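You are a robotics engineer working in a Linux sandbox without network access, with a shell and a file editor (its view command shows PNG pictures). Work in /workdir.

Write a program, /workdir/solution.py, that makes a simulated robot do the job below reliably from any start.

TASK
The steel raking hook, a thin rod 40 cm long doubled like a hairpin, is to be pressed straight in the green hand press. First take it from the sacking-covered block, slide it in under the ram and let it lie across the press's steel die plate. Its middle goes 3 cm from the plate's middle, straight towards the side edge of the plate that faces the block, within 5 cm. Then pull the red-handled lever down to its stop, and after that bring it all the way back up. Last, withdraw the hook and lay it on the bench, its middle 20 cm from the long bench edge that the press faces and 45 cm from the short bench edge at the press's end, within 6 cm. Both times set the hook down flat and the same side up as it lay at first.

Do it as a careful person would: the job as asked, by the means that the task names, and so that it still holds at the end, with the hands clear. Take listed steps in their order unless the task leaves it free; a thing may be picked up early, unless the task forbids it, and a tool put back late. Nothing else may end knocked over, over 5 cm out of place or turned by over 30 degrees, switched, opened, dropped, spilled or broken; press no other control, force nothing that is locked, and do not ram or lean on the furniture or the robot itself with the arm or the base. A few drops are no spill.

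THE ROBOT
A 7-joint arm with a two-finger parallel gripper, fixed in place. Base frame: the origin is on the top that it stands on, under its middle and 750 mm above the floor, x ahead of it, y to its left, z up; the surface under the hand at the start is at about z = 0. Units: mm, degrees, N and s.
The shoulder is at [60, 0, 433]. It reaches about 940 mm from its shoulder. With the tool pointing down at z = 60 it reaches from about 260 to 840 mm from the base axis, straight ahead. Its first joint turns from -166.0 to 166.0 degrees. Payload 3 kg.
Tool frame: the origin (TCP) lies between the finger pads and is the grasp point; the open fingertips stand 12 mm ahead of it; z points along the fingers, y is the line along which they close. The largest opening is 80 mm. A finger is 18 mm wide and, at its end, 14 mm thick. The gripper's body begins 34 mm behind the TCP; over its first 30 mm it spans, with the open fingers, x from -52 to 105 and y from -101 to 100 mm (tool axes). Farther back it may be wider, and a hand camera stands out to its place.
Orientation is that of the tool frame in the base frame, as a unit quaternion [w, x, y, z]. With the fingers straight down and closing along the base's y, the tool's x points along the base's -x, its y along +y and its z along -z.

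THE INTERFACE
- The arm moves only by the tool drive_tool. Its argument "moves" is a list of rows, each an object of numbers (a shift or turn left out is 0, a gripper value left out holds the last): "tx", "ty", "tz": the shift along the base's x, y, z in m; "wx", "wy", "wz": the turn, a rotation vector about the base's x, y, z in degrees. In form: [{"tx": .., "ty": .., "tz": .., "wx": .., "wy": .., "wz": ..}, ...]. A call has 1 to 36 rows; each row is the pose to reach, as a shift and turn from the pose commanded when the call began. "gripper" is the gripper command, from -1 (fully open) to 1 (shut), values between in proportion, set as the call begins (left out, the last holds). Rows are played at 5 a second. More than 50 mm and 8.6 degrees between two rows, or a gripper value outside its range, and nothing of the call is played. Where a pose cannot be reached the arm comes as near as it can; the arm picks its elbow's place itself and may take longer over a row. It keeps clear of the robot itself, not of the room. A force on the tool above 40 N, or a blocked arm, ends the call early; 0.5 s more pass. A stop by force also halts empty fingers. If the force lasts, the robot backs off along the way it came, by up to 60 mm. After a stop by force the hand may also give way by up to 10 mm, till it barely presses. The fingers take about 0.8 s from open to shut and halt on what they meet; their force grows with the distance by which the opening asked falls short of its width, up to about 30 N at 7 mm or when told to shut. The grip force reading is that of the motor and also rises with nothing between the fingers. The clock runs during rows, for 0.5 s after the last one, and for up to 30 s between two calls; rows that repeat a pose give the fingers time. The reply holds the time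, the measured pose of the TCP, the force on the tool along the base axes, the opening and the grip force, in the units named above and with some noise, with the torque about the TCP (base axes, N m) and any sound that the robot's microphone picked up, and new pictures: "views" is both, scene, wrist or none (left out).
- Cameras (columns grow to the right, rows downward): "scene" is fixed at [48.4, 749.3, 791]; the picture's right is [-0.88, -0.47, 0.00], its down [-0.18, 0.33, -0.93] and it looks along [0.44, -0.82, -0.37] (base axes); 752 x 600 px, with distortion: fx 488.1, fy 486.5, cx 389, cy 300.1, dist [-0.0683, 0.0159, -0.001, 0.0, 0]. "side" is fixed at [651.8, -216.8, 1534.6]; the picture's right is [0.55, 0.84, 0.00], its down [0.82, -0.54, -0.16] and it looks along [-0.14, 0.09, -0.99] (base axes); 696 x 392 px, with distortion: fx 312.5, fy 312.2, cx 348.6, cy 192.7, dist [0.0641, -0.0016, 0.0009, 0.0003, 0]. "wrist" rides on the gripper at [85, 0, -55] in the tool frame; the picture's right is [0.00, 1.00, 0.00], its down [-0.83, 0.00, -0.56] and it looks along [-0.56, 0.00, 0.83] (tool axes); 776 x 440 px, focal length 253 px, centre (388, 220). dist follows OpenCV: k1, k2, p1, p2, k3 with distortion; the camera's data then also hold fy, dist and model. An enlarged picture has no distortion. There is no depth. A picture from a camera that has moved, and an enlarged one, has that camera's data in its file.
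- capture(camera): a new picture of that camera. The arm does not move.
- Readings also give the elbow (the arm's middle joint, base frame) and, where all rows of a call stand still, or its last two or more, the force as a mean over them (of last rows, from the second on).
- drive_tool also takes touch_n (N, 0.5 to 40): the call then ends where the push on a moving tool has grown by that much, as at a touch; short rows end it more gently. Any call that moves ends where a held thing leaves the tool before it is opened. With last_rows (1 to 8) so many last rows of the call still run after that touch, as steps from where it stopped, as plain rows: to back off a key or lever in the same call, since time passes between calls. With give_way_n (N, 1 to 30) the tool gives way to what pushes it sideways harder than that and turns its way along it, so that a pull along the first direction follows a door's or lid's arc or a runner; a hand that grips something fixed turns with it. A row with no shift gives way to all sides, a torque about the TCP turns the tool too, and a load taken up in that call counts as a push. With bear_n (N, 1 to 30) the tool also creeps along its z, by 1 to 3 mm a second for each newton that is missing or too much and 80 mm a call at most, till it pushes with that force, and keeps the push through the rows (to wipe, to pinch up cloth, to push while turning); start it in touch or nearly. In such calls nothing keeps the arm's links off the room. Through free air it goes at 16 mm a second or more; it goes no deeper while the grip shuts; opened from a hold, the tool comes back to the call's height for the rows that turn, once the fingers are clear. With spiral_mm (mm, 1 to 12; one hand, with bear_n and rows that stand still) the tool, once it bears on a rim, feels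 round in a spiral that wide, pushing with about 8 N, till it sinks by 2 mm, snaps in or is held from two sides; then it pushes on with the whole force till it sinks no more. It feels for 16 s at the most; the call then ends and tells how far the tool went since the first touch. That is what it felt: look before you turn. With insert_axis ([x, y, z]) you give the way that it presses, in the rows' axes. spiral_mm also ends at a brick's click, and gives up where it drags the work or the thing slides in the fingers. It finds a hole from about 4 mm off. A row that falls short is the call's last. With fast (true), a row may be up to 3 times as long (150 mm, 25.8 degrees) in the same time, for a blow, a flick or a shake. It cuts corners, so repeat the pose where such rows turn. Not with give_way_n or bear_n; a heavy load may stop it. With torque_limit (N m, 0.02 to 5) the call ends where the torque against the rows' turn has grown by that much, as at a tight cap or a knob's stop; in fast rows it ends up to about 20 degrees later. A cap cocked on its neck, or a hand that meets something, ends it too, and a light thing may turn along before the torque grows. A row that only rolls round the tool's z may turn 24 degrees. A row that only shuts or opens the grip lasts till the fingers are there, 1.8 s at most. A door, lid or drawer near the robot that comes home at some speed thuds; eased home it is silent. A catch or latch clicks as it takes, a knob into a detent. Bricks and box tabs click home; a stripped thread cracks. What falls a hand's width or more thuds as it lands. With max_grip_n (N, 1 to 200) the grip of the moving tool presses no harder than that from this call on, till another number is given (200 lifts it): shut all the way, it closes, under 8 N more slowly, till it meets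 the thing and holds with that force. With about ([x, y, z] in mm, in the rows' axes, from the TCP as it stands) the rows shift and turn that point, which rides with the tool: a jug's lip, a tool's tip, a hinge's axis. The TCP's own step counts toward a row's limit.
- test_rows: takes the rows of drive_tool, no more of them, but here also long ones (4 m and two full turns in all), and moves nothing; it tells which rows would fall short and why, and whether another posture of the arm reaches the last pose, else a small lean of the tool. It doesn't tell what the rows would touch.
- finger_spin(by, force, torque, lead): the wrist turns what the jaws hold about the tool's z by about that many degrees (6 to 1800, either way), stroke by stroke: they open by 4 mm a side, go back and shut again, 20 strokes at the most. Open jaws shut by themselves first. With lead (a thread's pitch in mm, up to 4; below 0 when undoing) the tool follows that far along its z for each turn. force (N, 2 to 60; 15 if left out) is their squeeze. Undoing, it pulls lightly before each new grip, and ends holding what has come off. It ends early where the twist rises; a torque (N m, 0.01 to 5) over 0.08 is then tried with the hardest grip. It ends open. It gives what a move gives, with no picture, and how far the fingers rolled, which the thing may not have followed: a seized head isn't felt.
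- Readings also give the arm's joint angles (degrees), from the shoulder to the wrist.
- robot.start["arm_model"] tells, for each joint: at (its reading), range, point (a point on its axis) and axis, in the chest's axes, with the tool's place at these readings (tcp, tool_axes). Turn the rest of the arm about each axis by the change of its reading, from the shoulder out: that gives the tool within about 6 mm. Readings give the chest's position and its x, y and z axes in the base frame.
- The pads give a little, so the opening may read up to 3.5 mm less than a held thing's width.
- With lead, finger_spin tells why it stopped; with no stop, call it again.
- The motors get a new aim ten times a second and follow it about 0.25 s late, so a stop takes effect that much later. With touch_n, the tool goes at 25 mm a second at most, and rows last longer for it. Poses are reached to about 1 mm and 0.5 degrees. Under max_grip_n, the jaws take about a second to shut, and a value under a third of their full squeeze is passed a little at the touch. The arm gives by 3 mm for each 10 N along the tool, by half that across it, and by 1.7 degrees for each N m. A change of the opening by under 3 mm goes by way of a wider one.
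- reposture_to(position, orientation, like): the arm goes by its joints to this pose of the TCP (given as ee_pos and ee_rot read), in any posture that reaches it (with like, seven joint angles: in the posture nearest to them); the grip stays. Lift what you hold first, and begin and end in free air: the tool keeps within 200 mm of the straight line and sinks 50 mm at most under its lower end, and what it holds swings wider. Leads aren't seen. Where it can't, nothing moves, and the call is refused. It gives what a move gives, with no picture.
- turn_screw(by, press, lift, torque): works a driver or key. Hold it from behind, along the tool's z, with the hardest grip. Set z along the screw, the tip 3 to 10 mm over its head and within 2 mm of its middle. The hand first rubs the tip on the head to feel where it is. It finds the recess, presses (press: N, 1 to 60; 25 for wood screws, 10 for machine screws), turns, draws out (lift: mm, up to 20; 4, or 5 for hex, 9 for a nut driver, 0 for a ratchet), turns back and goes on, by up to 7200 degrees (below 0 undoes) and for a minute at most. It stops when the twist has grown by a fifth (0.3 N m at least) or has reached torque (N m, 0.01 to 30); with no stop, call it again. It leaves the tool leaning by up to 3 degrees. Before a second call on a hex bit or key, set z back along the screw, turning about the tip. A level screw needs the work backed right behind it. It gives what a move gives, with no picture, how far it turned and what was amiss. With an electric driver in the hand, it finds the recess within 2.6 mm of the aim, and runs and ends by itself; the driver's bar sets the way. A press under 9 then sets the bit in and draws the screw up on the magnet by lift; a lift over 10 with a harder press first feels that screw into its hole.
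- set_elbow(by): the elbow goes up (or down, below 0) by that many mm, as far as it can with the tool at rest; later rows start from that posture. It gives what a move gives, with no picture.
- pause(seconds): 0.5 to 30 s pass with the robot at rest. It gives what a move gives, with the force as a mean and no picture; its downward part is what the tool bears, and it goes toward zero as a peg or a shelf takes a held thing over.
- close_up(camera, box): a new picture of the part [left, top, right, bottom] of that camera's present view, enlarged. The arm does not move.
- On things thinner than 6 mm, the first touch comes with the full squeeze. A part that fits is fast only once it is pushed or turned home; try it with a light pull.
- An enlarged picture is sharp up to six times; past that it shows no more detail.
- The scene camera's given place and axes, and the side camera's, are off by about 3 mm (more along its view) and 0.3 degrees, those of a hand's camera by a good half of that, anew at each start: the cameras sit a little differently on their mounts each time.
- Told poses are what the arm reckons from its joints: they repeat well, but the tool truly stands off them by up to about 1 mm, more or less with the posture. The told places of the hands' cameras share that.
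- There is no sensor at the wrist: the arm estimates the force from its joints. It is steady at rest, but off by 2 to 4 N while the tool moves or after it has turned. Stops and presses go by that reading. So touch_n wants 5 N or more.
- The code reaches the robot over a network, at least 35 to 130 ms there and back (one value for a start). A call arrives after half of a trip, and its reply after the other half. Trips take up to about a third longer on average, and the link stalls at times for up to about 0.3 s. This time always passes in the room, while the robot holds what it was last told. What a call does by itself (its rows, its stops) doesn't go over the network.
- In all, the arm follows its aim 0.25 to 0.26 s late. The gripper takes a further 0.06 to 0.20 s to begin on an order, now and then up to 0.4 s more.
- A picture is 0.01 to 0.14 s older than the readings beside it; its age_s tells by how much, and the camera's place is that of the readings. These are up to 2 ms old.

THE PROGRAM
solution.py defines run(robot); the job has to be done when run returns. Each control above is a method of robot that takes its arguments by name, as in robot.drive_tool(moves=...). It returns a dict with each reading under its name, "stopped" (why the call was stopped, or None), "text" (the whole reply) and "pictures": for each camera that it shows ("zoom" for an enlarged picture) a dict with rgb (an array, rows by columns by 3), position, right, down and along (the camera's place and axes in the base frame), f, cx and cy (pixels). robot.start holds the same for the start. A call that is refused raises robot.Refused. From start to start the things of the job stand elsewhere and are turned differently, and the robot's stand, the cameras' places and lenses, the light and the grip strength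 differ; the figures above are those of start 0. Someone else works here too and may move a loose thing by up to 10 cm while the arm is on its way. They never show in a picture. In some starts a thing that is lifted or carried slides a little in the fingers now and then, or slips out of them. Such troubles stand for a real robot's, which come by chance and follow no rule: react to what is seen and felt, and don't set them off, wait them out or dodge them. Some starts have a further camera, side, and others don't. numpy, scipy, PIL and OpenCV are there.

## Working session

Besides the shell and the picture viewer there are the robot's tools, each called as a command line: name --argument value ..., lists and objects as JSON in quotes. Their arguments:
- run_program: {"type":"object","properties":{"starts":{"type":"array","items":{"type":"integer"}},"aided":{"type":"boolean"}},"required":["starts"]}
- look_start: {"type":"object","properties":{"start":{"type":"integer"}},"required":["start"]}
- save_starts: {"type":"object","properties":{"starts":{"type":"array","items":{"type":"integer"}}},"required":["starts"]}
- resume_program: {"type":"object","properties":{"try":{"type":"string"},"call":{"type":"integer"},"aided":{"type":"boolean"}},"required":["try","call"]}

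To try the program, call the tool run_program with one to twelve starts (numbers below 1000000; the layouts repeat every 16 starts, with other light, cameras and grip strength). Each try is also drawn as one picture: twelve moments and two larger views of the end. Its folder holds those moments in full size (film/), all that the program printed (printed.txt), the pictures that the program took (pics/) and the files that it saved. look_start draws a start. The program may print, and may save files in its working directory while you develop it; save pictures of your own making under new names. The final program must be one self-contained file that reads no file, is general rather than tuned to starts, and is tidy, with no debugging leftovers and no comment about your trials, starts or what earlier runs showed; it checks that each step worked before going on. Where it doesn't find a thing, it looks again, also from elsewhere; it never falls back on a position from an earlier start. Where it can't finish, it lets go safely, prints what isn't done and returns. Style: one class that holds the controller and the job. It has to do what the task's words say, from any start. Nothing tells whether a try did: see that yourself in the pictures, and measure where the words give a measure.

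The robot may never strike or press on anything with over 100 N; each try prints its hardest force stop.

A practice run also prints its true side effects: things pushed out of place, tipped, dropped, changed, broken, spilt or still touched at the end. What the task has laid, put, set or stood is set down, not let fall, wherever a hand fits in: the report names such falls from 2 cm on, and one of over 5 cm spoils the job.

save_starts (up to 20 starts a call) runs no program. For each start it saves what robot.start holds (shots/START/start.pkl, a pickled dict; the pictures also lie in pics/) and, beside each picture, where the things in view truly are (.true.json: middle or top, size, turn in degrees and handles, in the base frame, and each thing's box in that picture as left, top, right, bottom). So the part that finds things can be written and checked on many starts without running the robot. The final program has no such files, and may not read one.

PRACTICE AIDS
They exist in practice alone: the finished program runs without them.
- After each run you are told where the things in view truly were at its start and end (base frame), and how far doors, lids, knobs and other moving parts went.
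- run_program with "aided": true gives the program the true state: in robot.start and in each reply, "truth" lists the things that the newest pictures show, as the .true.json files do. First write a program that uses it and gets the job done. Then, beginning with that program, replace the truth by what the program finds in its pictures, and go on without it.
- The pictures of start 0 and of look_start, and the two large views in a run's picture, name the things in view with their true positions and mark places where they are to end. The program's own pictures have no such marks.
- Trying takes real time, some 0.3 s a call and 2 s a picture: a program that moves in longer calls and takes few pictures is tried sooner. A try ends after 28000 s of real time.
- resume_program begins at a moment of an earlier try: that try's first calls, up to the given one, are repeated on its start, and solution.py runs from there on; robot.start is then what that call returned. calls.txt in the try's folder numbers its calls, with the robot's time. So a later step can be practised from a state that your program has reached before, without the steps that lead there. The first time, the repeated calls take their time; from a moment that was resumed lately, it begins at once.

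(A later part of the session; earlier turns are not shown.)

```bash
cd /workdir; ls runs | tail -30; cat runs/026_start39/trace.txt | cut -c1-220
```

```text
019_start25
020_start27
021_start17
021_start25
021_start30
022_start17
022_start25
022_start30
023_start20
023_start24
024_start20
024_start24
025_start17
025_start20
025_start21
025_start24
025_start25
025_start30
026_start32
026_start33
026_start34
026_start35
026_start36
026_start37
026_start38
026_start39
026_start40
026_start41
026_start42
026_start43
   press_guess [ 790. -237.   62.  -45.    0.    0.] 0.66 
   #1 drive 5.5 [593.7, -179.2, 739.9] gap 79.9 0.0 F [0.5, -0.9, 1.8] el 721 [  2  14 -27  54   7 113  -6]  
   v01 look
   press_guess [ 787. -237.   62.  -45.    0.    0.] 0.66 
   #3 drive 10.4 [461.9, -179.4, 451.9] gap 79.9 0.0 F [0.4, 0.2, 1.9] el 754 [  5 -22 -26 136 -10  64   4]  
   v02 look
   #5 drive 12.7 [546.8, -222.1, 291.8] gap 79.9 0.1 F [0.1, -0.3, 1.6] el 731 [  6  10 -30 130   8  41 -21]  
   v03 look
   v04 zoom
   #8 drive 15.1 [627.9, -78.0, 292.1] gap 79.9 0.0 F [-0.1, -1.6, 2.6] el 715 [ 18  16 -27 121  10  45  29]  
   v05 look
   v06 zoom
   fit_die [ 800.2 -245.3   63.8  -44.8   -0.     0. ] 0.5 
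   fit_die [ 800.7 -245.1   63.1  -44.9   -0.     0. ] 0.77 
find_bench_goal
   #11 drive 18.3 [481.6, -253.3, 462.1] gap 79.9 0.0 F [0.0, -0.5, 1.8] el 755 [ 11 -14 -39 126 -10  65  42]  
   v07 look
   #13 drive 20.4 [519.4, -471.8, 391.7] gap 79.9 0.1 F [1.4, 0.0, 3.7] el 685 [ -9  28 -44  95  21  66   2]  
   v08 look
   bench_edge (array([-0., -1.]), np.float64(513.2296057547615))
   bench_edge (array([ 1., -0.]), np.float64(416.5230487476204))
   goal [ 554.4 -440.7    3.   -44.9    0.     0. ]
find_hook
   #15 drive 22.2 [518.9, -470.9, 540.4] gap 79.9 0.1 F [0.7, -0.9, 1.7] el 698 [-11  24 -45  77  17  86   5]  
   #16 drive 26.2 [394.4, 136.5, 560.0] gap 79.9 0.1 F [-0.2, -1.8, 1.5] el 737 [ 32 -36  -7 133  -4  83   7]  
   v09 look
   spot_hook [498.9 189.3 190.7 -43.5   0.   -0.1] 0.94 ([503.0, 190.0, 188.0], -42.0, 0)
   #18 drive 30.7 [467.4, 322.4, 390.8] gap 79.9 0.1 F [0.3, -0.4, 2.9] el 752 [ 24  -2  14 127   1  55  95]  
   v10 look
   spot_hook [ 1.2  1.  -1.6 -0.4 -0.  -0.2] 1.0 ([503.0, 190.0, 188.0], -42.0, 0)
   #20 drive 33.9 [365.4, 214.8, 388.9] gap 79.9 0.1 F [-0.2, 0.4, 1.8] el 750 [ 29 -28   6 154   4  54  62]  
   v11 look
   spot_hook [-0.5 -0.3  0.9  0.5  0.1  0.4] 1.0 ([503.0, 190.0, 188.0], -42.0, 0)
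   merge_hook [500.2 189.4 189.2 -43.7  -0.5   0.5] 1.0 ([503.0, 190.0, 188.0], -42.0, 0)
fetch
slide_to_ledge
find_block_corner
block_front
   #22 drive 38.7 [730.4, 66.6, 238.0] gap 0.0 16.0 F [0.3, -1.3, 2.1] el 645 [11 35 -6 98  4 48 48]  
   #23 repos 40.1 [730.6, 66.4, 238.2] gap 0.0 15.7 F [-0.6, -1.0, 1.4] el 643 [ -6  36  13  97 -11  48  57]  
   #24 drive 42.8 [730.7, 66.8, 186.9] gap 0.0 15.5 F [0.9, 0.8, 2.0] el 619 [ -5  41  12  97 -11  43  57]  
   #25 drive 50.6 [667.0, 131.0, 187.0] gap 0.0 15.3 F [0.5, -1.6, -0.9] el 653 [  0  33  13 111 -11  37  64]  
   #26 drive 52.7 [658.0, 138.9, 186.1] gap 0.0 15.6 F [0.5, -0.5, -1.2] el 657 [  0  32  13 113 -11  36  66] stopped in row 8: the force on the tool changed by as much a 
   #27 drive 54.0 [657.7, 138.7, 186.5] gap 0.0 15.4 F [1.8, -0.7, -0.3] el 657 [  0  32  13 113 -11  36  66] stopped in row 3: the force on the tool changed by as much a 
   #28 drive 54.8 [663.8, 133.2, 186.9] gap 0.0 15.2 F [-0.4, 2.2, -0.1] el 654 [  0  33  13 112 -11  36  65]  
   #29 drive 55.9 [663.4, 132.9, 247.5] gap 0.0 16.0 F [-0.1, 1.5, -0.6] el 681 [ -1  26  14 112  -9  42  63]  
   corner [-381.3   51.3]
take
   #30 drive 57.9 [497.3, 191.7, 267.5] gap 59.8 0.1 F [0.5, 0.5, 0.2] el 743 [  4   4  20 142  -2  34  69]  
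   #31 drive 59.3 [498.4, 191.4, 318.0] gap 59.8 0.0 F [1.1, 1.1, -0.2] el 752 [  4  -3  20 140   0  42  67]  
   #32 drive 61.9 [498.4, 191.4, 268.5] gap 59.8 0.0 F [-0.1, -0.6, 1.2] el 743 [  4   4  19 142  -2  34  69]  
   v12 look
   #34 drive 64.8 [497.3, 191.2, 216.4] gap 59.8 0.1 F [-0.7, 1.5, -0.3] el 727 [  5  11  17 142  -9  26  74]  
   #35 drive 67.3 [497.0, 191.4, 197.7] gap 59.8 0.1 F [0.5, -1.0, 1.3] el 719 [  6  14  16 142 -11  24  76] stopped in row 10: the force on the tool changed by as much  
   #36 drive 68.5 [497.0, 191.5, 197.6] gap 59.8 0.1 F [0.6, -0.3, 0.4] el 719 [  6  14  16 142 -11  24  76] stopped in row 3: the force on the tool changed by as much a 
   #37 drive 69.4 [497.0, 191.5, 197.7] gap 59.8 0.2 F [0.2, -0.5, 0.0] el 719 [  6  14  16 142 -11  24  76]  
   #38 drive 72.1 [497.2, 191.5, 198.5] gap 32.0 19.7 F [0.6, 1.2, -2.4] el 720 [  6  14  16 142 -11  24  75]  
   #39 drive 75.3 [609.1, 116.2, 198.3] gap 32.0 19.9 F [-0.1, 1.0, -1.4] el 688 [ -1  24  12 125  -9  32  64]  
   #40 drive 77.3 [609.0, 116.3, 198.3] gap 59.8 0.0 F [-0.4, 0.9, -1.6] el 688 [ -1  24  12 125  -9  32  64]  
take_at_ledge
   #41 drive 78.8 [625.2, 101.5, 201.8] gap 59.8 0.1 F [-1.6, 0.6, -2.0] el 684 [ -2  25  12 122  -9  34  62]  
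   #42 drive 80.4 [624.4, 100.9, 187.8] gap 59.8 0.0 F [0.7, -0.3, 0.1] el 678 [ -2  27  11 122 -10  32  62]  
   #43 drive 83.0 [624.4, 100.9, 187.9] gap 30.9 20.0 F [0.1, -1.1, 0.3] el 678 [ -2  27  11 122 -10  32  62]  
   #44 drive 84.2 [623.9, 101.0, 217.7] gap 30.9 20.1 F [1.0, 0.2, -2.1] el 692 [ -2  23  12 122  -8  35  61]  
watch_held
   v13 look
   held [-18.6   0.8  -0.7   0.3  -0.6   0.2] at [611.3 114.7 217.  -44.8  -0.6   0.3] ([615.0, 116.0, 217.0], -44.0, 0)
   #46 drive 85.2 [623.9, 100.8, 219.6] gap 30.9 20.1 F [0.5, -0.3, -1.5] el 692 [ -2  23  12 122  -8  36  60]  
   #47 drive 88.6 [474.2, -160.0, 220.2] gap 30.9 20.4 F [1.0, 0.8, -0.8] el 738 [-24   6   3 148   0  26  24]  
watch_held
   v14 look
   held [-18.6   0.9  -0.5   0.   -0.2   0.2] at [ 461.8 -146.1  219.8  -45.5    0.3    0.2] ([465.0, -145.0, 220.0], -44.0, 0)
   #49 drive 91.2 [590.0, -277.1, 88.6] gap 30.9 19.8 F [-0.2, 1.4, -0.9] el 613 [-28  42   0 116  -6  16  23]  
rest_on_die
watch_held
   v15 look
   held [-18.6   0.9  -0.4  -0.2   0.1   0.2] at [ 577.5 -263.5   86.3  -44.8   -5.6   -0. ] ([581.0, -262.0, 86.0], -43.0, 6)
   #51 drive 94.0 [710.3, -156.1, 87.9] gap 30.9 20.2 F [0.3, 0.3, -2.6] el 574 [-12  50  -2  99  -5  26  37]  
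watch_held
   v16 look
   held [-18.6   1.5  -0.3  -0.3   0.5   0.2] at [ 698.2 -142.    85.5  -45.1   -5.9    0.2] ([701.0, -141.0, 86.0], -43.0, 7)
   #53 drive 95.8 [710.6, -156.6, 73.3] gap 30.9 19.9 F [1.4, 0.7, -2.2] el 565 [ -5  52  -8 103  -8  15  43]  
   #54 drive 98.4 [711.1, -157.2, 54.9] gap 30.9 20.5 F [-0.6, 0.9, 1.9] el 550 [ -5  54  -8 101  -8  14  43] stopped in row 9: the force on the tool changed by as much a 
   #55 drive 99.2 [710.2, -156.7, 54.6] gap 30.9 20.4 F [-0.6, 0.1, 2.3] el 551 [ -5  54  -8 101  -8  14  43]  
   #56 drive 100.1 [710.0, -156.6, 54.6] gap 30.9 19.8 F [0.0, 0.3, -0.3] el 551 [ -5  54  -8 101  -8  14  43]  
   #57 drive 102.1 [710.0, -156.5, 54.6] gap 59.8 0.0 F [0.8, 0.2, -0.8] el 551 [ -5  54  -9 101  -8  13  43]  
find_hook
   #58 drive 103.7 [710.5, -156.5, 249.3] gap 59.8 0.1 F [-0.3, -0.2, -1.3] el 668 [ -4  30  -9 110  -8  29  39]  
   #59 drive 105.4 [670.2, -7.8, 249.5] gap 59.8 0.0 F [-0.2, -2.4, -1.1] el 688 [  4  24  -5 114   2  42  57]  
   v17 look
   spot_hook [ 2.5  0.8  1.8  0.1  0.1 -0.2] 1.0 ([701.0, -142.0, 50.0], -43.0, 14)
   #61 drive 108.2 [566.0, -116.1, 252.4] gap 59.8 0.1 F [0.4, -1.3, -1.2] el 726 [ -8  12  -4 134   2  35  17]  
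   v18 look
   spot_hook [-0.6 -0.6  2.1  0.1 -0.2 -0.1] 0.97 ([701.0, -142.0, 50.0], -43.0, 14)
   merge_hook [ 700.  -143.4   52.   -45.   -13.9    0. ] 0.93 ([701.0, -142.0, 50.0], -43.0, 14)
slide_in
take
   #63 drive 111.0 [631.3, -73.6, 235.0] gap 59.8 0.0 F [-0.7, -1.4, 0.7] el 705 [  4  19 -11 129 -15  22  53]  
   #64 repos 112.6 [631.6, -73.5, 234.9] gap 59.8 0.1 F [-0.9, -2.0, -1.3] el 703 [-25  20  17 128 -34  26  66]  
   #65 drive 114.5 [630.7, -74.5, 146.4] gap 59.8 0.0 F [-0.2, -1.2, -1.1] el 659 [-17  32   7 124 -46  16  77]  
   #66 drive 117.1 [630.5, -74.2, 97.0] gap 59.8 0.0 F [0.0, -0.7, 0.9] el 626 [-15  39   4 121 -51  13  82]  
   v19 look
   #68 drive 119.9 [630.9, -73.6, 46.6] gap 59.8 0.1 F [-0.6, 0.7, 0.3] el 588 [-11  47  -1 116 -54   9  87]  
   #69 drive 121.7 [630.5, -74.6, 26.3] gap 59.8 0.1 F [0.2, 1.2, -0.6] el 573 [-10  50  -2 114 -54   8  87]  
   #70 drive 124.3 [630.5, -74.5, 26.3] gap 37.1 19.8 F [0.1, 1.1, -1.0] el 573 [-10  50  -2 114 -54   8  87]  
   #71 drive 127.0 [627.8, -72.3, 67.1] gap 37.1 19.9 F [0.8, 0.7, -2.5] el 595 [-30  46  20 115 -37  25  63]  
   #72 drive 132.2 [707.8, -153.6, 66.1] gap 37.1 19.2 F [-0.4, 0.0, 0.5] el 540 [-34  57  22  93 -33  36  51]  
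   #73 drive 134.2 [708.8, -153.1, 65.9] gap 59.8 0.0 F [-0.7, -1.6, 1.4] el 539 [-34  57  22  93 -33  36  51]  
find_hook
   #74 drive 136.1 [708.0, -153.2, 276.3] gap 59.8 0.0 F [0.8, -0.8, 0.8] el 653 [-42  35  34  99 -23  53  46]  
   #75 drive 137.7 [729.6, -68.1, 274.7] gap 59.8 0.1 F [-0.5, -1.7, 1.2] el 648 [-32  36  31  97 -22  54  66]  
   v20 look
   spot_hook [ 0.3  2.3  0.8 -0.4  0.3 -0.4] 1.0 ([782.0, -221.0, 65.0], -44.0, 0)
   #77 drive 140.4 [646.2, -194.3, 266.7] gap 59.8 0.0 F [-1.0, -0.3, 0.9] el 679 [-52  28  36 111 -22  47  28]  
   v21 look
   spot_hook [-0.6  0.2  0.4  0.3  0.3  0.4] 0.96 ([782.0, -221.0, 65.0], -44.0, 0)
   merge_hook [ 780.  -222.7   66.8  -45.5   -0.1    0.4] 1.0 ([782.0, -221.0, 65.0], -44.0, 0)
work_lever
   #79 drive 143.8 [560.1, -4.4, 322.0] gap 79.9 0.0 F [0.3, -1.2, 0.8] el 748 [-46   1  46 135  -1  44  45]  
   #80 drive 146.0 [559.1, -5.0, 620.5] gap 79.9 0.0 F [-1.0, -0.3, 1.3] el 754 [-49 -14  42 102  10  89  36]  
   #81 repos 149.7 [717.9, 38.3, 627.0] gap 79.9 0.1 F [-4.9, -1.8, -3.6] el 747 [  11    2    5  115 -112   67  -72]  
   v22 look
   see_lever 0.5
   #83 drive 151.9 [889.4, -125.8, 582.2] gap 79.9 0.1 F [-4.9, -0.8, -3.0] el 657 [  -1   32   -3   78 -120   47  -69]  
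   #84 drive 154.0 [956.1, -186.7, 591.8] gap 79.9 0.1 F [-4.6, -1.4, -2.1] el 552 [  -9   54    0   42 -111   36  -84]  
   #85 drive 157.8 [956.1, -186.5, 591.7] gap 29.9 13.6 F [-4.1, -1.5, -1.7] el 552 [  -9   54    0   42 -111   36  -84]  
swing_lever
   #86 drive 173.8 [737.4, -403.9, 485.6] gap 30.3 14.1 F [0.4, 3.6, 7.2] el 684 [ -24   25   -4   98 -144   43   26]  
   #87 drive 180.7 [713.7, -428.7, 424.5] gap 30.9 16.0 F [-0.7, 1.6, 4.1] el 672 [ -28   28   -2  101 -148   47   48] stopped in row 25: the force on the tool changed by as much  ['heard: thud']
   #88 drive 183.6 [714.6, -428.6, 423.9] gap 30.9 15.7 F [2.6, 3.5, 5.8] el 672 [ -28   28   -2  101 -148   46   47] stopped in row 11: the force on the tool changed by as much  
   swing_lever 82.02581881556812
swing_lever
   #89 drive 199.0 [898.3, -243.2, 599.4] gap 30.3 14.0 F [1.2, -1.0, 0.0] el 628 [  -9   39   -5   65 -118   39  -55]  
   #90 drive 204.7 [956.1, -186.4, 591.2] gap 29.9 13.6 F [3.4, 0.3, -1.8] el 552 [  -8   54   -3   42 -110   36  -84] stopped in row 18: the force on the tool passed its limit at 
   #91 drive 206.4 [957.3, -187.3, 592.7] gap 29.9 14.2 F [3.1, -1.2, -4.5] el 547 [  -8   55   -2   40 -109   36  -86] stopped in row 5: the force on the tool changed by as much a 
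   swing_lever 0.4128125328962504
   #92 drive 209.9 [957.3, -187.3, 593.1] gap 79.9 0.0 F [1.0, 0.1, -1.7] el 547 [  -8   55   -2   40 -109   36  -85]  
   #93 drive 211.5 [890.9, -124.7, 580.2] gap 79.9 0.1 F [0.7, 0.0, -0.7] el 656 [   2   32   -7   77 -119   46  -69]  
   #94 drive 213.6 [717.0, 38.1, 627.9] gap 79.9 0.0 F [1.4, 0.0, -0.4] el 747 [  17    1   -1  116 -113   66  -71]  
   v23 look
   see_lever 0.5
   #96 repos 217.5 [559.3, -5.2, 620.4] gap 79.9 0.0 F [4.4, 1.1, 2.2] el 755 [-49 -14  42 102  10  89  36]  
find_hook
   #97 drive 220.5 [732.1, -66.5, 276.6] gap 79.9 0.0 F [5.4, 0.8, 3.1] el 642 [-36  38  37  96 -26  56  70]  
   v24 look
   spot_hook [ 0.4 -0.2 -0.2 -0.1  0.3 -0.4] 1.0 ([782.0, -221.0, 65.0], -44.0, 0)
   #99 drive 223.5 [645.3, -194.1, 266.8] gap 79.9 0.1 F [3.3, 1.5, 2.9] el 674 [-57  30  42 111 -27  48  31]  
   v25 look
   spot_hook [-1.1 -0.4  2.7  0.3 -0.1  0.2] 0.96 ([782.0, -221.0, 65.0], -44.0, 0)
   merge_hook [ 780.  -222.5   67.6  -45.5   -0.3    0.9] 0.96 ([782.0, -221.0, 65.0], -44.0, 0)
find_hook
   #101 drive 225.5 [644.9, -193.6, 277.7] gap 79.9 0.1 F [4.2, 0.2, 1.0] el 679 [-58  29  42 111 -26  49  30]  
   #102 drive 227.1 [732.1, -65.9, 277.7] gap 79.9 0.0 F [4.6, 0.1, 2.9] el 643 [-36  37  36  96 -26  55  69]  
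   v26 look
   spot_hook [ 0.6 -0.3 -0.5 -0.2  0.3 -0.3] 1.0 ([782.0, -221.0, 65.0], -44.0, 0)
   #104 drive 230.1 [645.5, -194.1, 266.9] gap 79.9 0.1 F [4.2, 1.7, 3.1] el 673 [-58  31  42 111 -27  48  31]  
   v27 look
   spot_hook [-0.9  0.2 -0.4  0.3  0.   0.3] 0.96 ([782.0, -221.0, 65.0], -44.0, 0)
   merge_hook [ 780.  -222.8   67.2  -45.5   -0.2    0.6] 1.0 ([782.0, -221.0, 65.0], -44.0, 0)
slide_out
take
   #106 drive 233.1 [657.7, -98.6, 284.9] gap 59.8 0.1 F [4.5, 2.0, 2.9] el 688 [-50  27  43 113 -24  49  52]  
   #107 repos 234.0 [657.8, -98.7, 285.1] gap 59.8 0.0 F [4.6, 1.5, 2.2] el 689 [-48  26  41 114 -23  49  51]  
   #108 drive 236.2 [709.8, -151.7, 186.0] gap 59.8 0.2 F [5.2, 0.6, 3.5] el 609 [-40  44  31  98 -30  46  50]  
   #109 drive 238.9 [710.2, -150.8, 135.6] gap 59.8 0.1 F [-0.9, 0.8, 0.2] el 580 [-39  50  28  96 -33  42  52]  
   v28 look
   #111 drive 241.7 [708.9, -151.4, 85.7] gap 59.8 0.1 F [-0.4, -0.5, 0.3] el 550 [-36  56  25  94 -34  39  52]  
   #112 drive 243.3 [710.4, -151.8, 66.4] gap 59.8 0.0 F [-0.2, -0.7, 0.0] el 536 [-35  58  24  92 -35  37  53]  
   #113 drive 245.9 [710.3, -151.7, 66.4] gap 36.7 20.2 F [-0.4, -0.6, 0.4] el 537 [-35  58  24  92 -35  37  53]  
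   #114 drive 251.1 [631.0, -76.3, 67.0] gap 36.7 19.7 F [2.0, -0.2, -1.6] el 590 [-33  48  22 114 -40  26  64]  
   #115 drive 254.3 [633.2, -78.4, 27.6] gap 36.7 20.4 F [0.9, 2.0, 0.8] el 571 [-13  50   0 113 -60  10  91]  
   #116 drive 256.4 [634.2, -78.0, 27.4] gap 59.8 0.0 F [0.9, 0.9, -1.0] el 571 [-13  50   1 112 -60  10  91]  
find_hook
   #117 drive 258.2 [633.4, -77.8, 251.3] gap 59.8 0.1 F [1.4, 0.8, -1.8] el 708 [-29  19  22 128 -35  27  65]  
   #118 drive 259.8 [673.5, -12.1, 251.8] gap 59.8 0.0 F [-0.2, -0.3, -1.1] el 679 [-28  28  29 113 -19  44  70]  
   v29 look
   spot_hook [ 1.3  2.7  1.1 -0.3  0.2 -0.4] 1.0 ([706.0, -144.0, 51.0], -43.0, 14)
   #120 drive 262.5 [569.9, -117.7, 253.3] gap 59.8 0.1 F [1.7, 0.4, -1.5] el 722 [-48  14  34 133 -13  36  27]  
   v30 look
   spot_hook [-0.1 -1.1  2.  -0.2 -0.   0.2] 0.97 ([706.0, -144.0, 51.0], -43.0, 14)
   merge_hook [ 704.5 -145.8   52.6  -45.2  -14.1    0. ] 0.9 ([706.0, -144.0, 51.0], -43.0, 14)
fetch
take
   #122 drive 265.3 [660.3, -100.1, 279.1] gap 59.8 0.0 F [0.5, 0.4, -1.5] el 705 [-34  20  26 122 -32  32  61]  
   #123 drive 267.8 [701.7, -143.8, 171.4] gap 59.8 0.1 F [0.7, 1.0, -1.0] el 631 [-29  39  17 109 -42  26  65]  
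   #124 drive 270.4 [701.2, -143.2, 121.3] gap 59.8 0.3 F [0.2, 0.2, 0.5] el 601 [-26  45  13 106 -45  22  68]  
   v31 look
   #126 drive 273.2 [702.4, -142.9, 71.6] gap 59.8 0.0 F [0.1, -0.9, -0.2] el 567 [-23  51   9 102 -46  19  70]  
   #127 drive 275.1 [701.3, -143.1, 51.3] gap 59.8 0.0 F [-0.1, 1.1, -1.1] el 551 [-24  54  10 100 -48  19  71]  
   #128 drive 277.8 [701.2, -143.1, 51.4] gap 32.0 20.1 F [0.0, 0.3, -0.3] el 551 [-24  54  10 100 -48  19  71]  
   #129 drive 279.6 [701.4, -142.4, 87.0] gap 32.0 19.6 F [0.4, 1.2, -2.4] el 568 [-32  52  20 100 -38  30  58]  
watch_held
   v32 look
   held [ 3.   1.3 -1.   0.3  0.3  0. ] at [ 704.5 -143.7   86.3  -44.9   -5.5    0.2] ([707.0, -142.0, 86.0], -43.0, 6)
   #131 drive 282.4 [577.6, -265.2, 86.8] gap 32.0 20.1 F [-0.3, 0.1, -2.9] el 610 [-47  43  17 118 -42  19  50]  
lay_on_bench
   #132 drive 285.1 [552.0, -439.7, 49.1] gap 32.0 20.0 F [0.5, -0.2, -2.0] el 532 [-62  59  22  93 -34  34  23]  
watch_held
   v33 look
   held [ 3.   1.2 -1.   0.2  0.2  0. ] at [ 555.  -441.    48.1  -45.    -0.7    0.1] ([557.0, -439.0, 47.0], -43.0, 1)
   #134 drive 286.4 [551.3, -438.5, 21.1] gap 32.0 20.2 F [-0.6, 0.7, -2.5] el 511 [-61  62  20  91 -34  33  23]  
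   #135 drive 288.4 [551.4, -438.9, 12.2] gap 32.0 19.8 F [-0.6, -0.2, 0.8] el 504 [-61  64  20  90 -34  33  23] stopped in row 7: the force on the tool changed by as much a 
   #136 drive 289.6 [551.3, -439.0, 12.2] gap 32.0 20.0 F [-0.8, 0.2, 1.2] el 504 [-61  64  20  90 -34  33  23] stopped in row 3: the force on the tool changed by as much a 
   #137 drive 290.5 [551.4, -438.9, 12.6] gap 32.0 20.1 F [0.2, -0.8, -2.4] el 505 [-60  64  20  89 -34  33  23]  
   #138 drive 292.3 [551.6, -439.0, 12.7] gap 59.8 0.1 F [0.1, -0.6, -1.2] el 504 [-60  64  20  89 -34  34  23]  
find_hook
   #139 drive 294.1 [551.8, -438.4, 250.0] gap 59.8 0.0 F [0.4, -0.3, -1.7] el 649 [-68  36  30 101 -23  50  17]  
   #140 drive 295.8 [525.7, -305.6, 249.1] gap 59.8 0.0 F [-1.1, -0.3, 0.2] el 705 [-67  20  33 125 -17  39  37]  
   v34 look
   spot_hook [-0.1  1.2 -6.1 -0.3  0.1 -0.3] 1.0 ([557.0, -438.0, 3.0], -43.0, 0)
   #142 drive 298.5 [420.3, -411.3, 248.7] gap 59.8 0.0 F [0.2, 0.4, -0.6] el 709 [-85  19  36 127 -18  38  -5]  
   v35 look
   spot_hook [-0.3 -0.5  0.9  0.6  0.1  0.2] 1.0 ([557.0, -438.0, 3.0], -43.0, 0)
   merge_hook [ 554.8 -439.2    5.1  -44.8   -0.3   -0.1] 1.0 ([557.0, -438.0, 3.0], -43.0, 0)
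```

```bash
cd /workdir; cp -r src old/src_026; cat dev/scan.py; python dev/scan.py 026 | cut -c1-200 | head -60; grep -h -A6 "^swing_lever" runs/026_start3[2-6]/trace.txt | grep drive | cut -c1-200
```

```text
import sys,glob,re,numpy as np
def nums(l): return np.array(re.search(r'\[(.*?)\]',l).group(1).split(),float)
for d in sorted(sum((glob.glob(f'runs/{a}_start*') for a in sys.argv[1:]),[])):
    L=open(d+'/trace.txt').read().split('\n')
    sc=lambda k:[float(re.search(r'\] ([\d.]+)',l).group(1)) if '[' in l.split('(')[0] else 0 for l in L if l.strip().startswith(k)]
    held=[l for l in L if 'held [' in l]
    dev=[]
    for l in held:
        h=nums(l); at=nums(l[l.index(' at '):]); m=re.search(r', (\d+)\)$',l.strip())
        dev.append(f'{h[4]:.0f}'+(f'/{int(m.group(1))-abs(at[4]):+.0f}' if m else ''))
    grip=max(float(re.search(r'gap [\d.]+ ([\d.]+)',l).group(1)) for l in L if ' gap ' in l)
    print(d[5:],'press',min(sc('press_guess')[1:]),'die',sc('fit_die')[-1],'spot',min(sc('spot_hook')),'merge',min(sc('merge_hook')),'edges',sum('bench_edge' in l for l in L),'grip',grip,'held',' '.join(dev))
    step=''
    for l in L:
        if l and l[0]!=' ': step=l
        if 'passed its limit' in l or 'blocked' in l or 'left the tool' in l: print('      ',step,l[:75],l[l.find('stopped'):][:70])
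026_start32 press 0.65 die 0.59 spot 0.96 merge 0.93 edges 2 grip 44.4 held -3/-4 -2/+2 -1/+1 -2/+1 -2/-2 1/-1
026_start33 press 0.77 die 0.75 spot 0.94 merge 0.94 edges 2 grip 26.7 held 0/-0 -0/-0 0/-0 1/+1 0/-0 0/+0
026_start34 press 0.73 die 0.77 spot 0.94 merge 0.94 edges 2 grip 42.5 held 0/-0 0/-0 1/+0 2/+1 1/+1 -0/-1
026_start35 press 0.75 die 0.76 spot 0.91 merge 0.91 edges 2 grip 38.5 held -0/-0 -0/+1 0/+0 1/+1 0/+0 -0/-1
026_start36 press 0.77 die 0.8 spot 0.91 merge 0.89 edges 2 grip 45.4 held -0/-0 -0/+1 0/+0 2/+2 1/+0 0/-0
026_start37 press 0.69 die 0.75 spot 0.94 merge 0.86 edges 2 grip 44.6 held 0/-0 0/+4 1/+2 0/+1 0/+0 1/+1
026_start38 press 0.75 die 0.72 spot 0.74 merge 0.93 edges 2 grip 40.7 held -0/-0 0/-0 1/+1 1/+0 0/+2 0/+5
026_start39 press 0.66 die 0.77 spot 0.94 merge 0.9 edges 2 grip 20.5 held -1/-1 -0/-0 0/+0 0/+1 0/+0 0/+0
       swing_lever    #90 drive 204.7 [956.1, -186.4, 591.2] gap 29.9 13.6 F [3.4, 0.3, -1.8]  stopped in row 18: the force on the tool passed its limit at 
026_start40 press 0.76 die 0.85 spot 0.97 merge 0.97 edges 2 grip 22.6 held -1/+1 -0/+1 -0/+1 0/+2 0/+0 -0/+0
026_start41 press 0.68 die 0.73 spot 0.91 merge 0.91 edges 2 grip 29.5 held -0/-0 0/-0 0/+1 1/+2 1/+1 0/+0
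026_start42 press 0.75 die 0.75 spot 0.91 merge 0.89 edges 2 grip 42.4 held -1/-1 0/-0 0/+0 1/+1 0/+0 -0/-0
026_start43 press 0.69 die 0.78 spot 0.91 merge 0.91 edges 2 grip 44.5 held -1/-0 0/+0 0/+1 1/+1 1/+1 0/+0
   #89 drive 171.1 [737.3, -405.6, 485.6] gap 30.0 13.2 F [2.0, 3.9, 6.9] el 683 [ -22   25   -6   98 -144   43   27]  
   #90 drive 177.7 [713.2, -429.8, 424.9] gap 30.8 17.1 F [-1.8, 3.7, 4.1] el 672 [ -26   28   -5  101 -148   46   48] stopped in row 24: the force on the tool changed by as much  ['heard: thud']
   #91 drive 180.6 [713.6, -429.7, 424.8] gap 31.2 12.8 F [0.7, 1.2, 7.2] el 672 [ -26   28   -5  101 -148   46   48] stopped in row 12: the force on the tool changed by as much  
   #92 drive 196.2 [906.9, -236.5, 600.8] gap 30.0 13.3 F [5.8, 2.0, -1.2] el 621 [  -8   40   -7   62 -117   36  -58]  
   #93 drive 201.7 [957.3, -188.0, 591.3] gap 29.8 12.5 F [2.2, -0.5, 2.3] el 547 [  -7   55   -4   40 -108   36  -84] stopped in row 18: the force on the tool changed by as much  
   #94 drive 203.3 [957.2, -188.0, 591.3] gap 30.0 12.9 F [0.5, -1.6, -0.2] el 548 [  -7   55   -4   40 -107   35  -86] stopped in row 6: the force on the tool changed by as much a 
   #95 drive 205.7 [957.2, -188.1, 591.4] gap 79.6 0.2 F [-2.1, -1.0, -0.4] el 547 [  -7   55   -4   40 -107   35  -86]  
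   #96 drive 207.2 [889.7, -124.7, 580.4] gap 79.6 0.1 F [-1.8, 0.1, -0.3] el 657 [   4   32  -10   78 -118   44  -69]  
   #85 drive 168.2 [741.6, -399.7, 494.9] gap 30.0 13.4 F [0.5, 5.5, 6.1] el 686 [ -31   25    4   98 -145   44   21]  
   #86 drive 175.3 [713.3, -429.5, 425.4] gap 30.8 16.5 F [-2.3, -0.4, 5.1] el 672 [ -36   28    7  102 -150   49   44] stopped in row 26: the force on the tool changed by as much  ['heard: thud']
   #87 drive 178.2 [713.7, -429.5, 425.4] gap 30.8 15.1 F [0.8, 2.1, 7.1] el 672 [ -36   28    7  102 -151   49   45] stopped in row 11: the force on the tool changed by as much  
   #88 drive 193.8 [906.4, -237.2, 600.6] gap 30.0 13.2 F [4.5, -2.1, 3.6] el 622 [ -14   40    3   63 -123   39  -59]  
   #89 drive 199.5 [955.5, -187.3, 590.3] gap 30.0 15.9 F [-0.8, -0.2, 2.2] el 554 [ -11   54    4   43 -115   38  -85] stopped in row 20: the force on the tool changed by as much  
   #90 drive 201.2 [955.5, -187.4, 590.0] gap 30.1 15.8 F [0.6, 0.9, -0.2] el 554 [ -10   54    4   43 -115   38  -85] stopped in row 6: the force on the tool changed by as much a 
   #91 drive 203.2 [955.7, -186.7, 589.9] gap 79.8 0.0 F [1.9, 1.3, -0.2] el 554 [ -10   54    4   43 -114   38  -86]  
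   #92 drive 204.8 [889.8, -127.0, 577.6] gap 79.8 0.2 F [2.4, 1.8, -1.0] el 657 [  -3   32    0   78 -122   48  -70]  
   #87 drive 181.8 [742.0, -399.5, 494.8] gap 30.0 12.9 F [0.9, 3.6, 3.1] el 685 [ -24   25   -4   97 -144   43   23]  
   #88 drive 189.0 [713.2, -429.4, 425.1] gap 30.9 15.9 F [0.7, 3.3, 5.1] el 672 [ -28   28   -2  101 -148   47   47] stopped in row 25: the force on the tool changed by as much  ['heard: thud']
   #89 drive 191.9 [713.2, -429.4, 424.7] gap 31.1 17.2 F [3.8, 2.0, 4.9] el 673 [ -28   28   -2  101 -148   46   47] stopped in row 12: the force on the tool changed by as much  
   #90 drive 207.6 [906.1, -236.5, 601.0] gap 29.8 12.8 F [2.0, 1.0, 4.1] el 622 [  -9   40   -6   62 -118   37  -58]  
   #91 drive 213.2 [956.0, -187.0, 590.8] gap 29.8 13.4 F [-0.3, 0.7, 3.9] el 551 [  -8   54   -3   42 -110   36  -84] stopped in row 19: the force on the tool changed by as much  
   #92 drive 214.8 [956.2, -187.2, 590.7] gap 30.2 14.0 F [-1.0, 0.0, 0.2] el 551 [  -8   54   -3   42 -109   36  -86] stopped in row 5: the force on the tool changed by as much a 
   #93 drive 216.9 [955.7, -186.7, 591.2] gap 80.0 0.1 F [2.0, -0.8, -2.9] el 553 [  -8   54   -3   42 -109   35  -86]  
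   #94 drive 218.5 [889.9, -126.4, 580.2] gap 80.0 0.0 F [0.7, -2.0, -0.8] el 657 [   2   32   -8   78 -119   45  -70]  
   #87 drive 171.4 [744.0, -400.7, 494.3] gap 29.9 15.5 F [1.2, 4.5, 3.4] el 684 [ -25   25   -2   97 -144   43   22]  
   #88 drive 178.5 [715.0, -430.0, 425.8] gap 30.9 16.1 F [1.1, 3.3, 5.6] el 672 [ -29   28   -1  101 -149   47   47] stopped in row 25: the force on the tool changed by as much  ['heard: thud']
   #89 drive 181.7 [714.7, -430.0, 425.0] gap 30.9 15.7 F [-2.3, 1.0, 6.5] el 671 [ -29   29   -1  101 -149   48   48] stopped in row 13: the force on the tool changed by as much  
   #90 drive 197.3 [907.4, -237.4, 601.1] gap 29.9 15.2 F [3.6, -0.9, 3.8] el 619 [ -10   41   -4   62 -118   38  -59]  
   #91 drive 202.9 [957.7, -188.9, 591.1] gap 29.9 15.1 F [2.1, 2.3, 1.5] el 545 [  -8   55   -1   40 -109   36  -86] stopped in row 19: the force on the tool changed by as much  
   #92 drive 204.4 [958.0, -189.2, 591.1] gap 30.3 15.4 F [2.3, -3.2, 0.9] el 545 [  -8   55   -2   40 -110   36  -86] stopped in row 5: the force on the tool changed by as much a 
   #93 drive 207.0 [958.2, -188.9, 591.4] gap 79.9 0.0 F [-1.2, -0.7, -0.6] el 544 [  -8   55   -2   40 -109   36  -86]  
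   #94 drive 208.6 [891.8, -127.7, 578.4] gap 79.9 0.0 F [-0.5, -2.8, -1.7] el 655 [   2   33   -7   77 -120   45  -70]  
   #86 drive 182.7 [736.6, -404.1, 485.4] gap 30.0 14.4 F [-1.9, 2.9, 6.7] el 684 [ -25   25   -3   98 -145   44   26]  
   #87 drive 189.7 [713.3, -428.4, 424.6] gap 31.2 18.3 F [1.1, 0.3, 6.1] el 672 [ -28   28   -2  101 -150   48   48] stopped in row 25: the force on the tool changed by as much  ['heard: thud']
   #88 drive 192.7 [713.3, -428.3, 424.8] gap 30.8 17.9 F [-2.5, 3.6, 4.3] el 672 [ -28   28   -2  101 -148   48   48] stopped in row 12: the force on the tool changed by as much  
   #89 drive 208.4 [906.0, -235.7, 600.4] gap 30.0 14.0 F [4.8, 1.0, 1.4] el 621 [  -9   40   -4   62 -117   38  -58]  
   #90 drive 213.8 [955.4, -186.2, 590.1] gap 30.0 13.8 F [1.5, -1.6, 0.5] el 554 [  -8   54   -2   42 -110   36  -84] stopped in row 18: the force on the tool changed by as much  
   #91 drive 215.3 [955.8, -186.3, 590.5] gap 30.0 12.9 F [1.4, -1.6, 0.0] el 552 [  -8   54   -2   42 -110   36  -84] stopped in row 4: the force on the tool changed by as much a 
   #92 drive 217.6 [955.8, -186.1, 589.6] gap 80.2 0.0 F [0.1, 0.0, -0.2] el 552 [  -8   54   -2   42 -110   36  -84]  
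   #93 drive 219.2 [890.4, -125.6, 578.1] gap 80.2 0.1 F [0.8, 0.1, 1.4] el 656 [   2   32   -7   78 -119   46  -68]  
```

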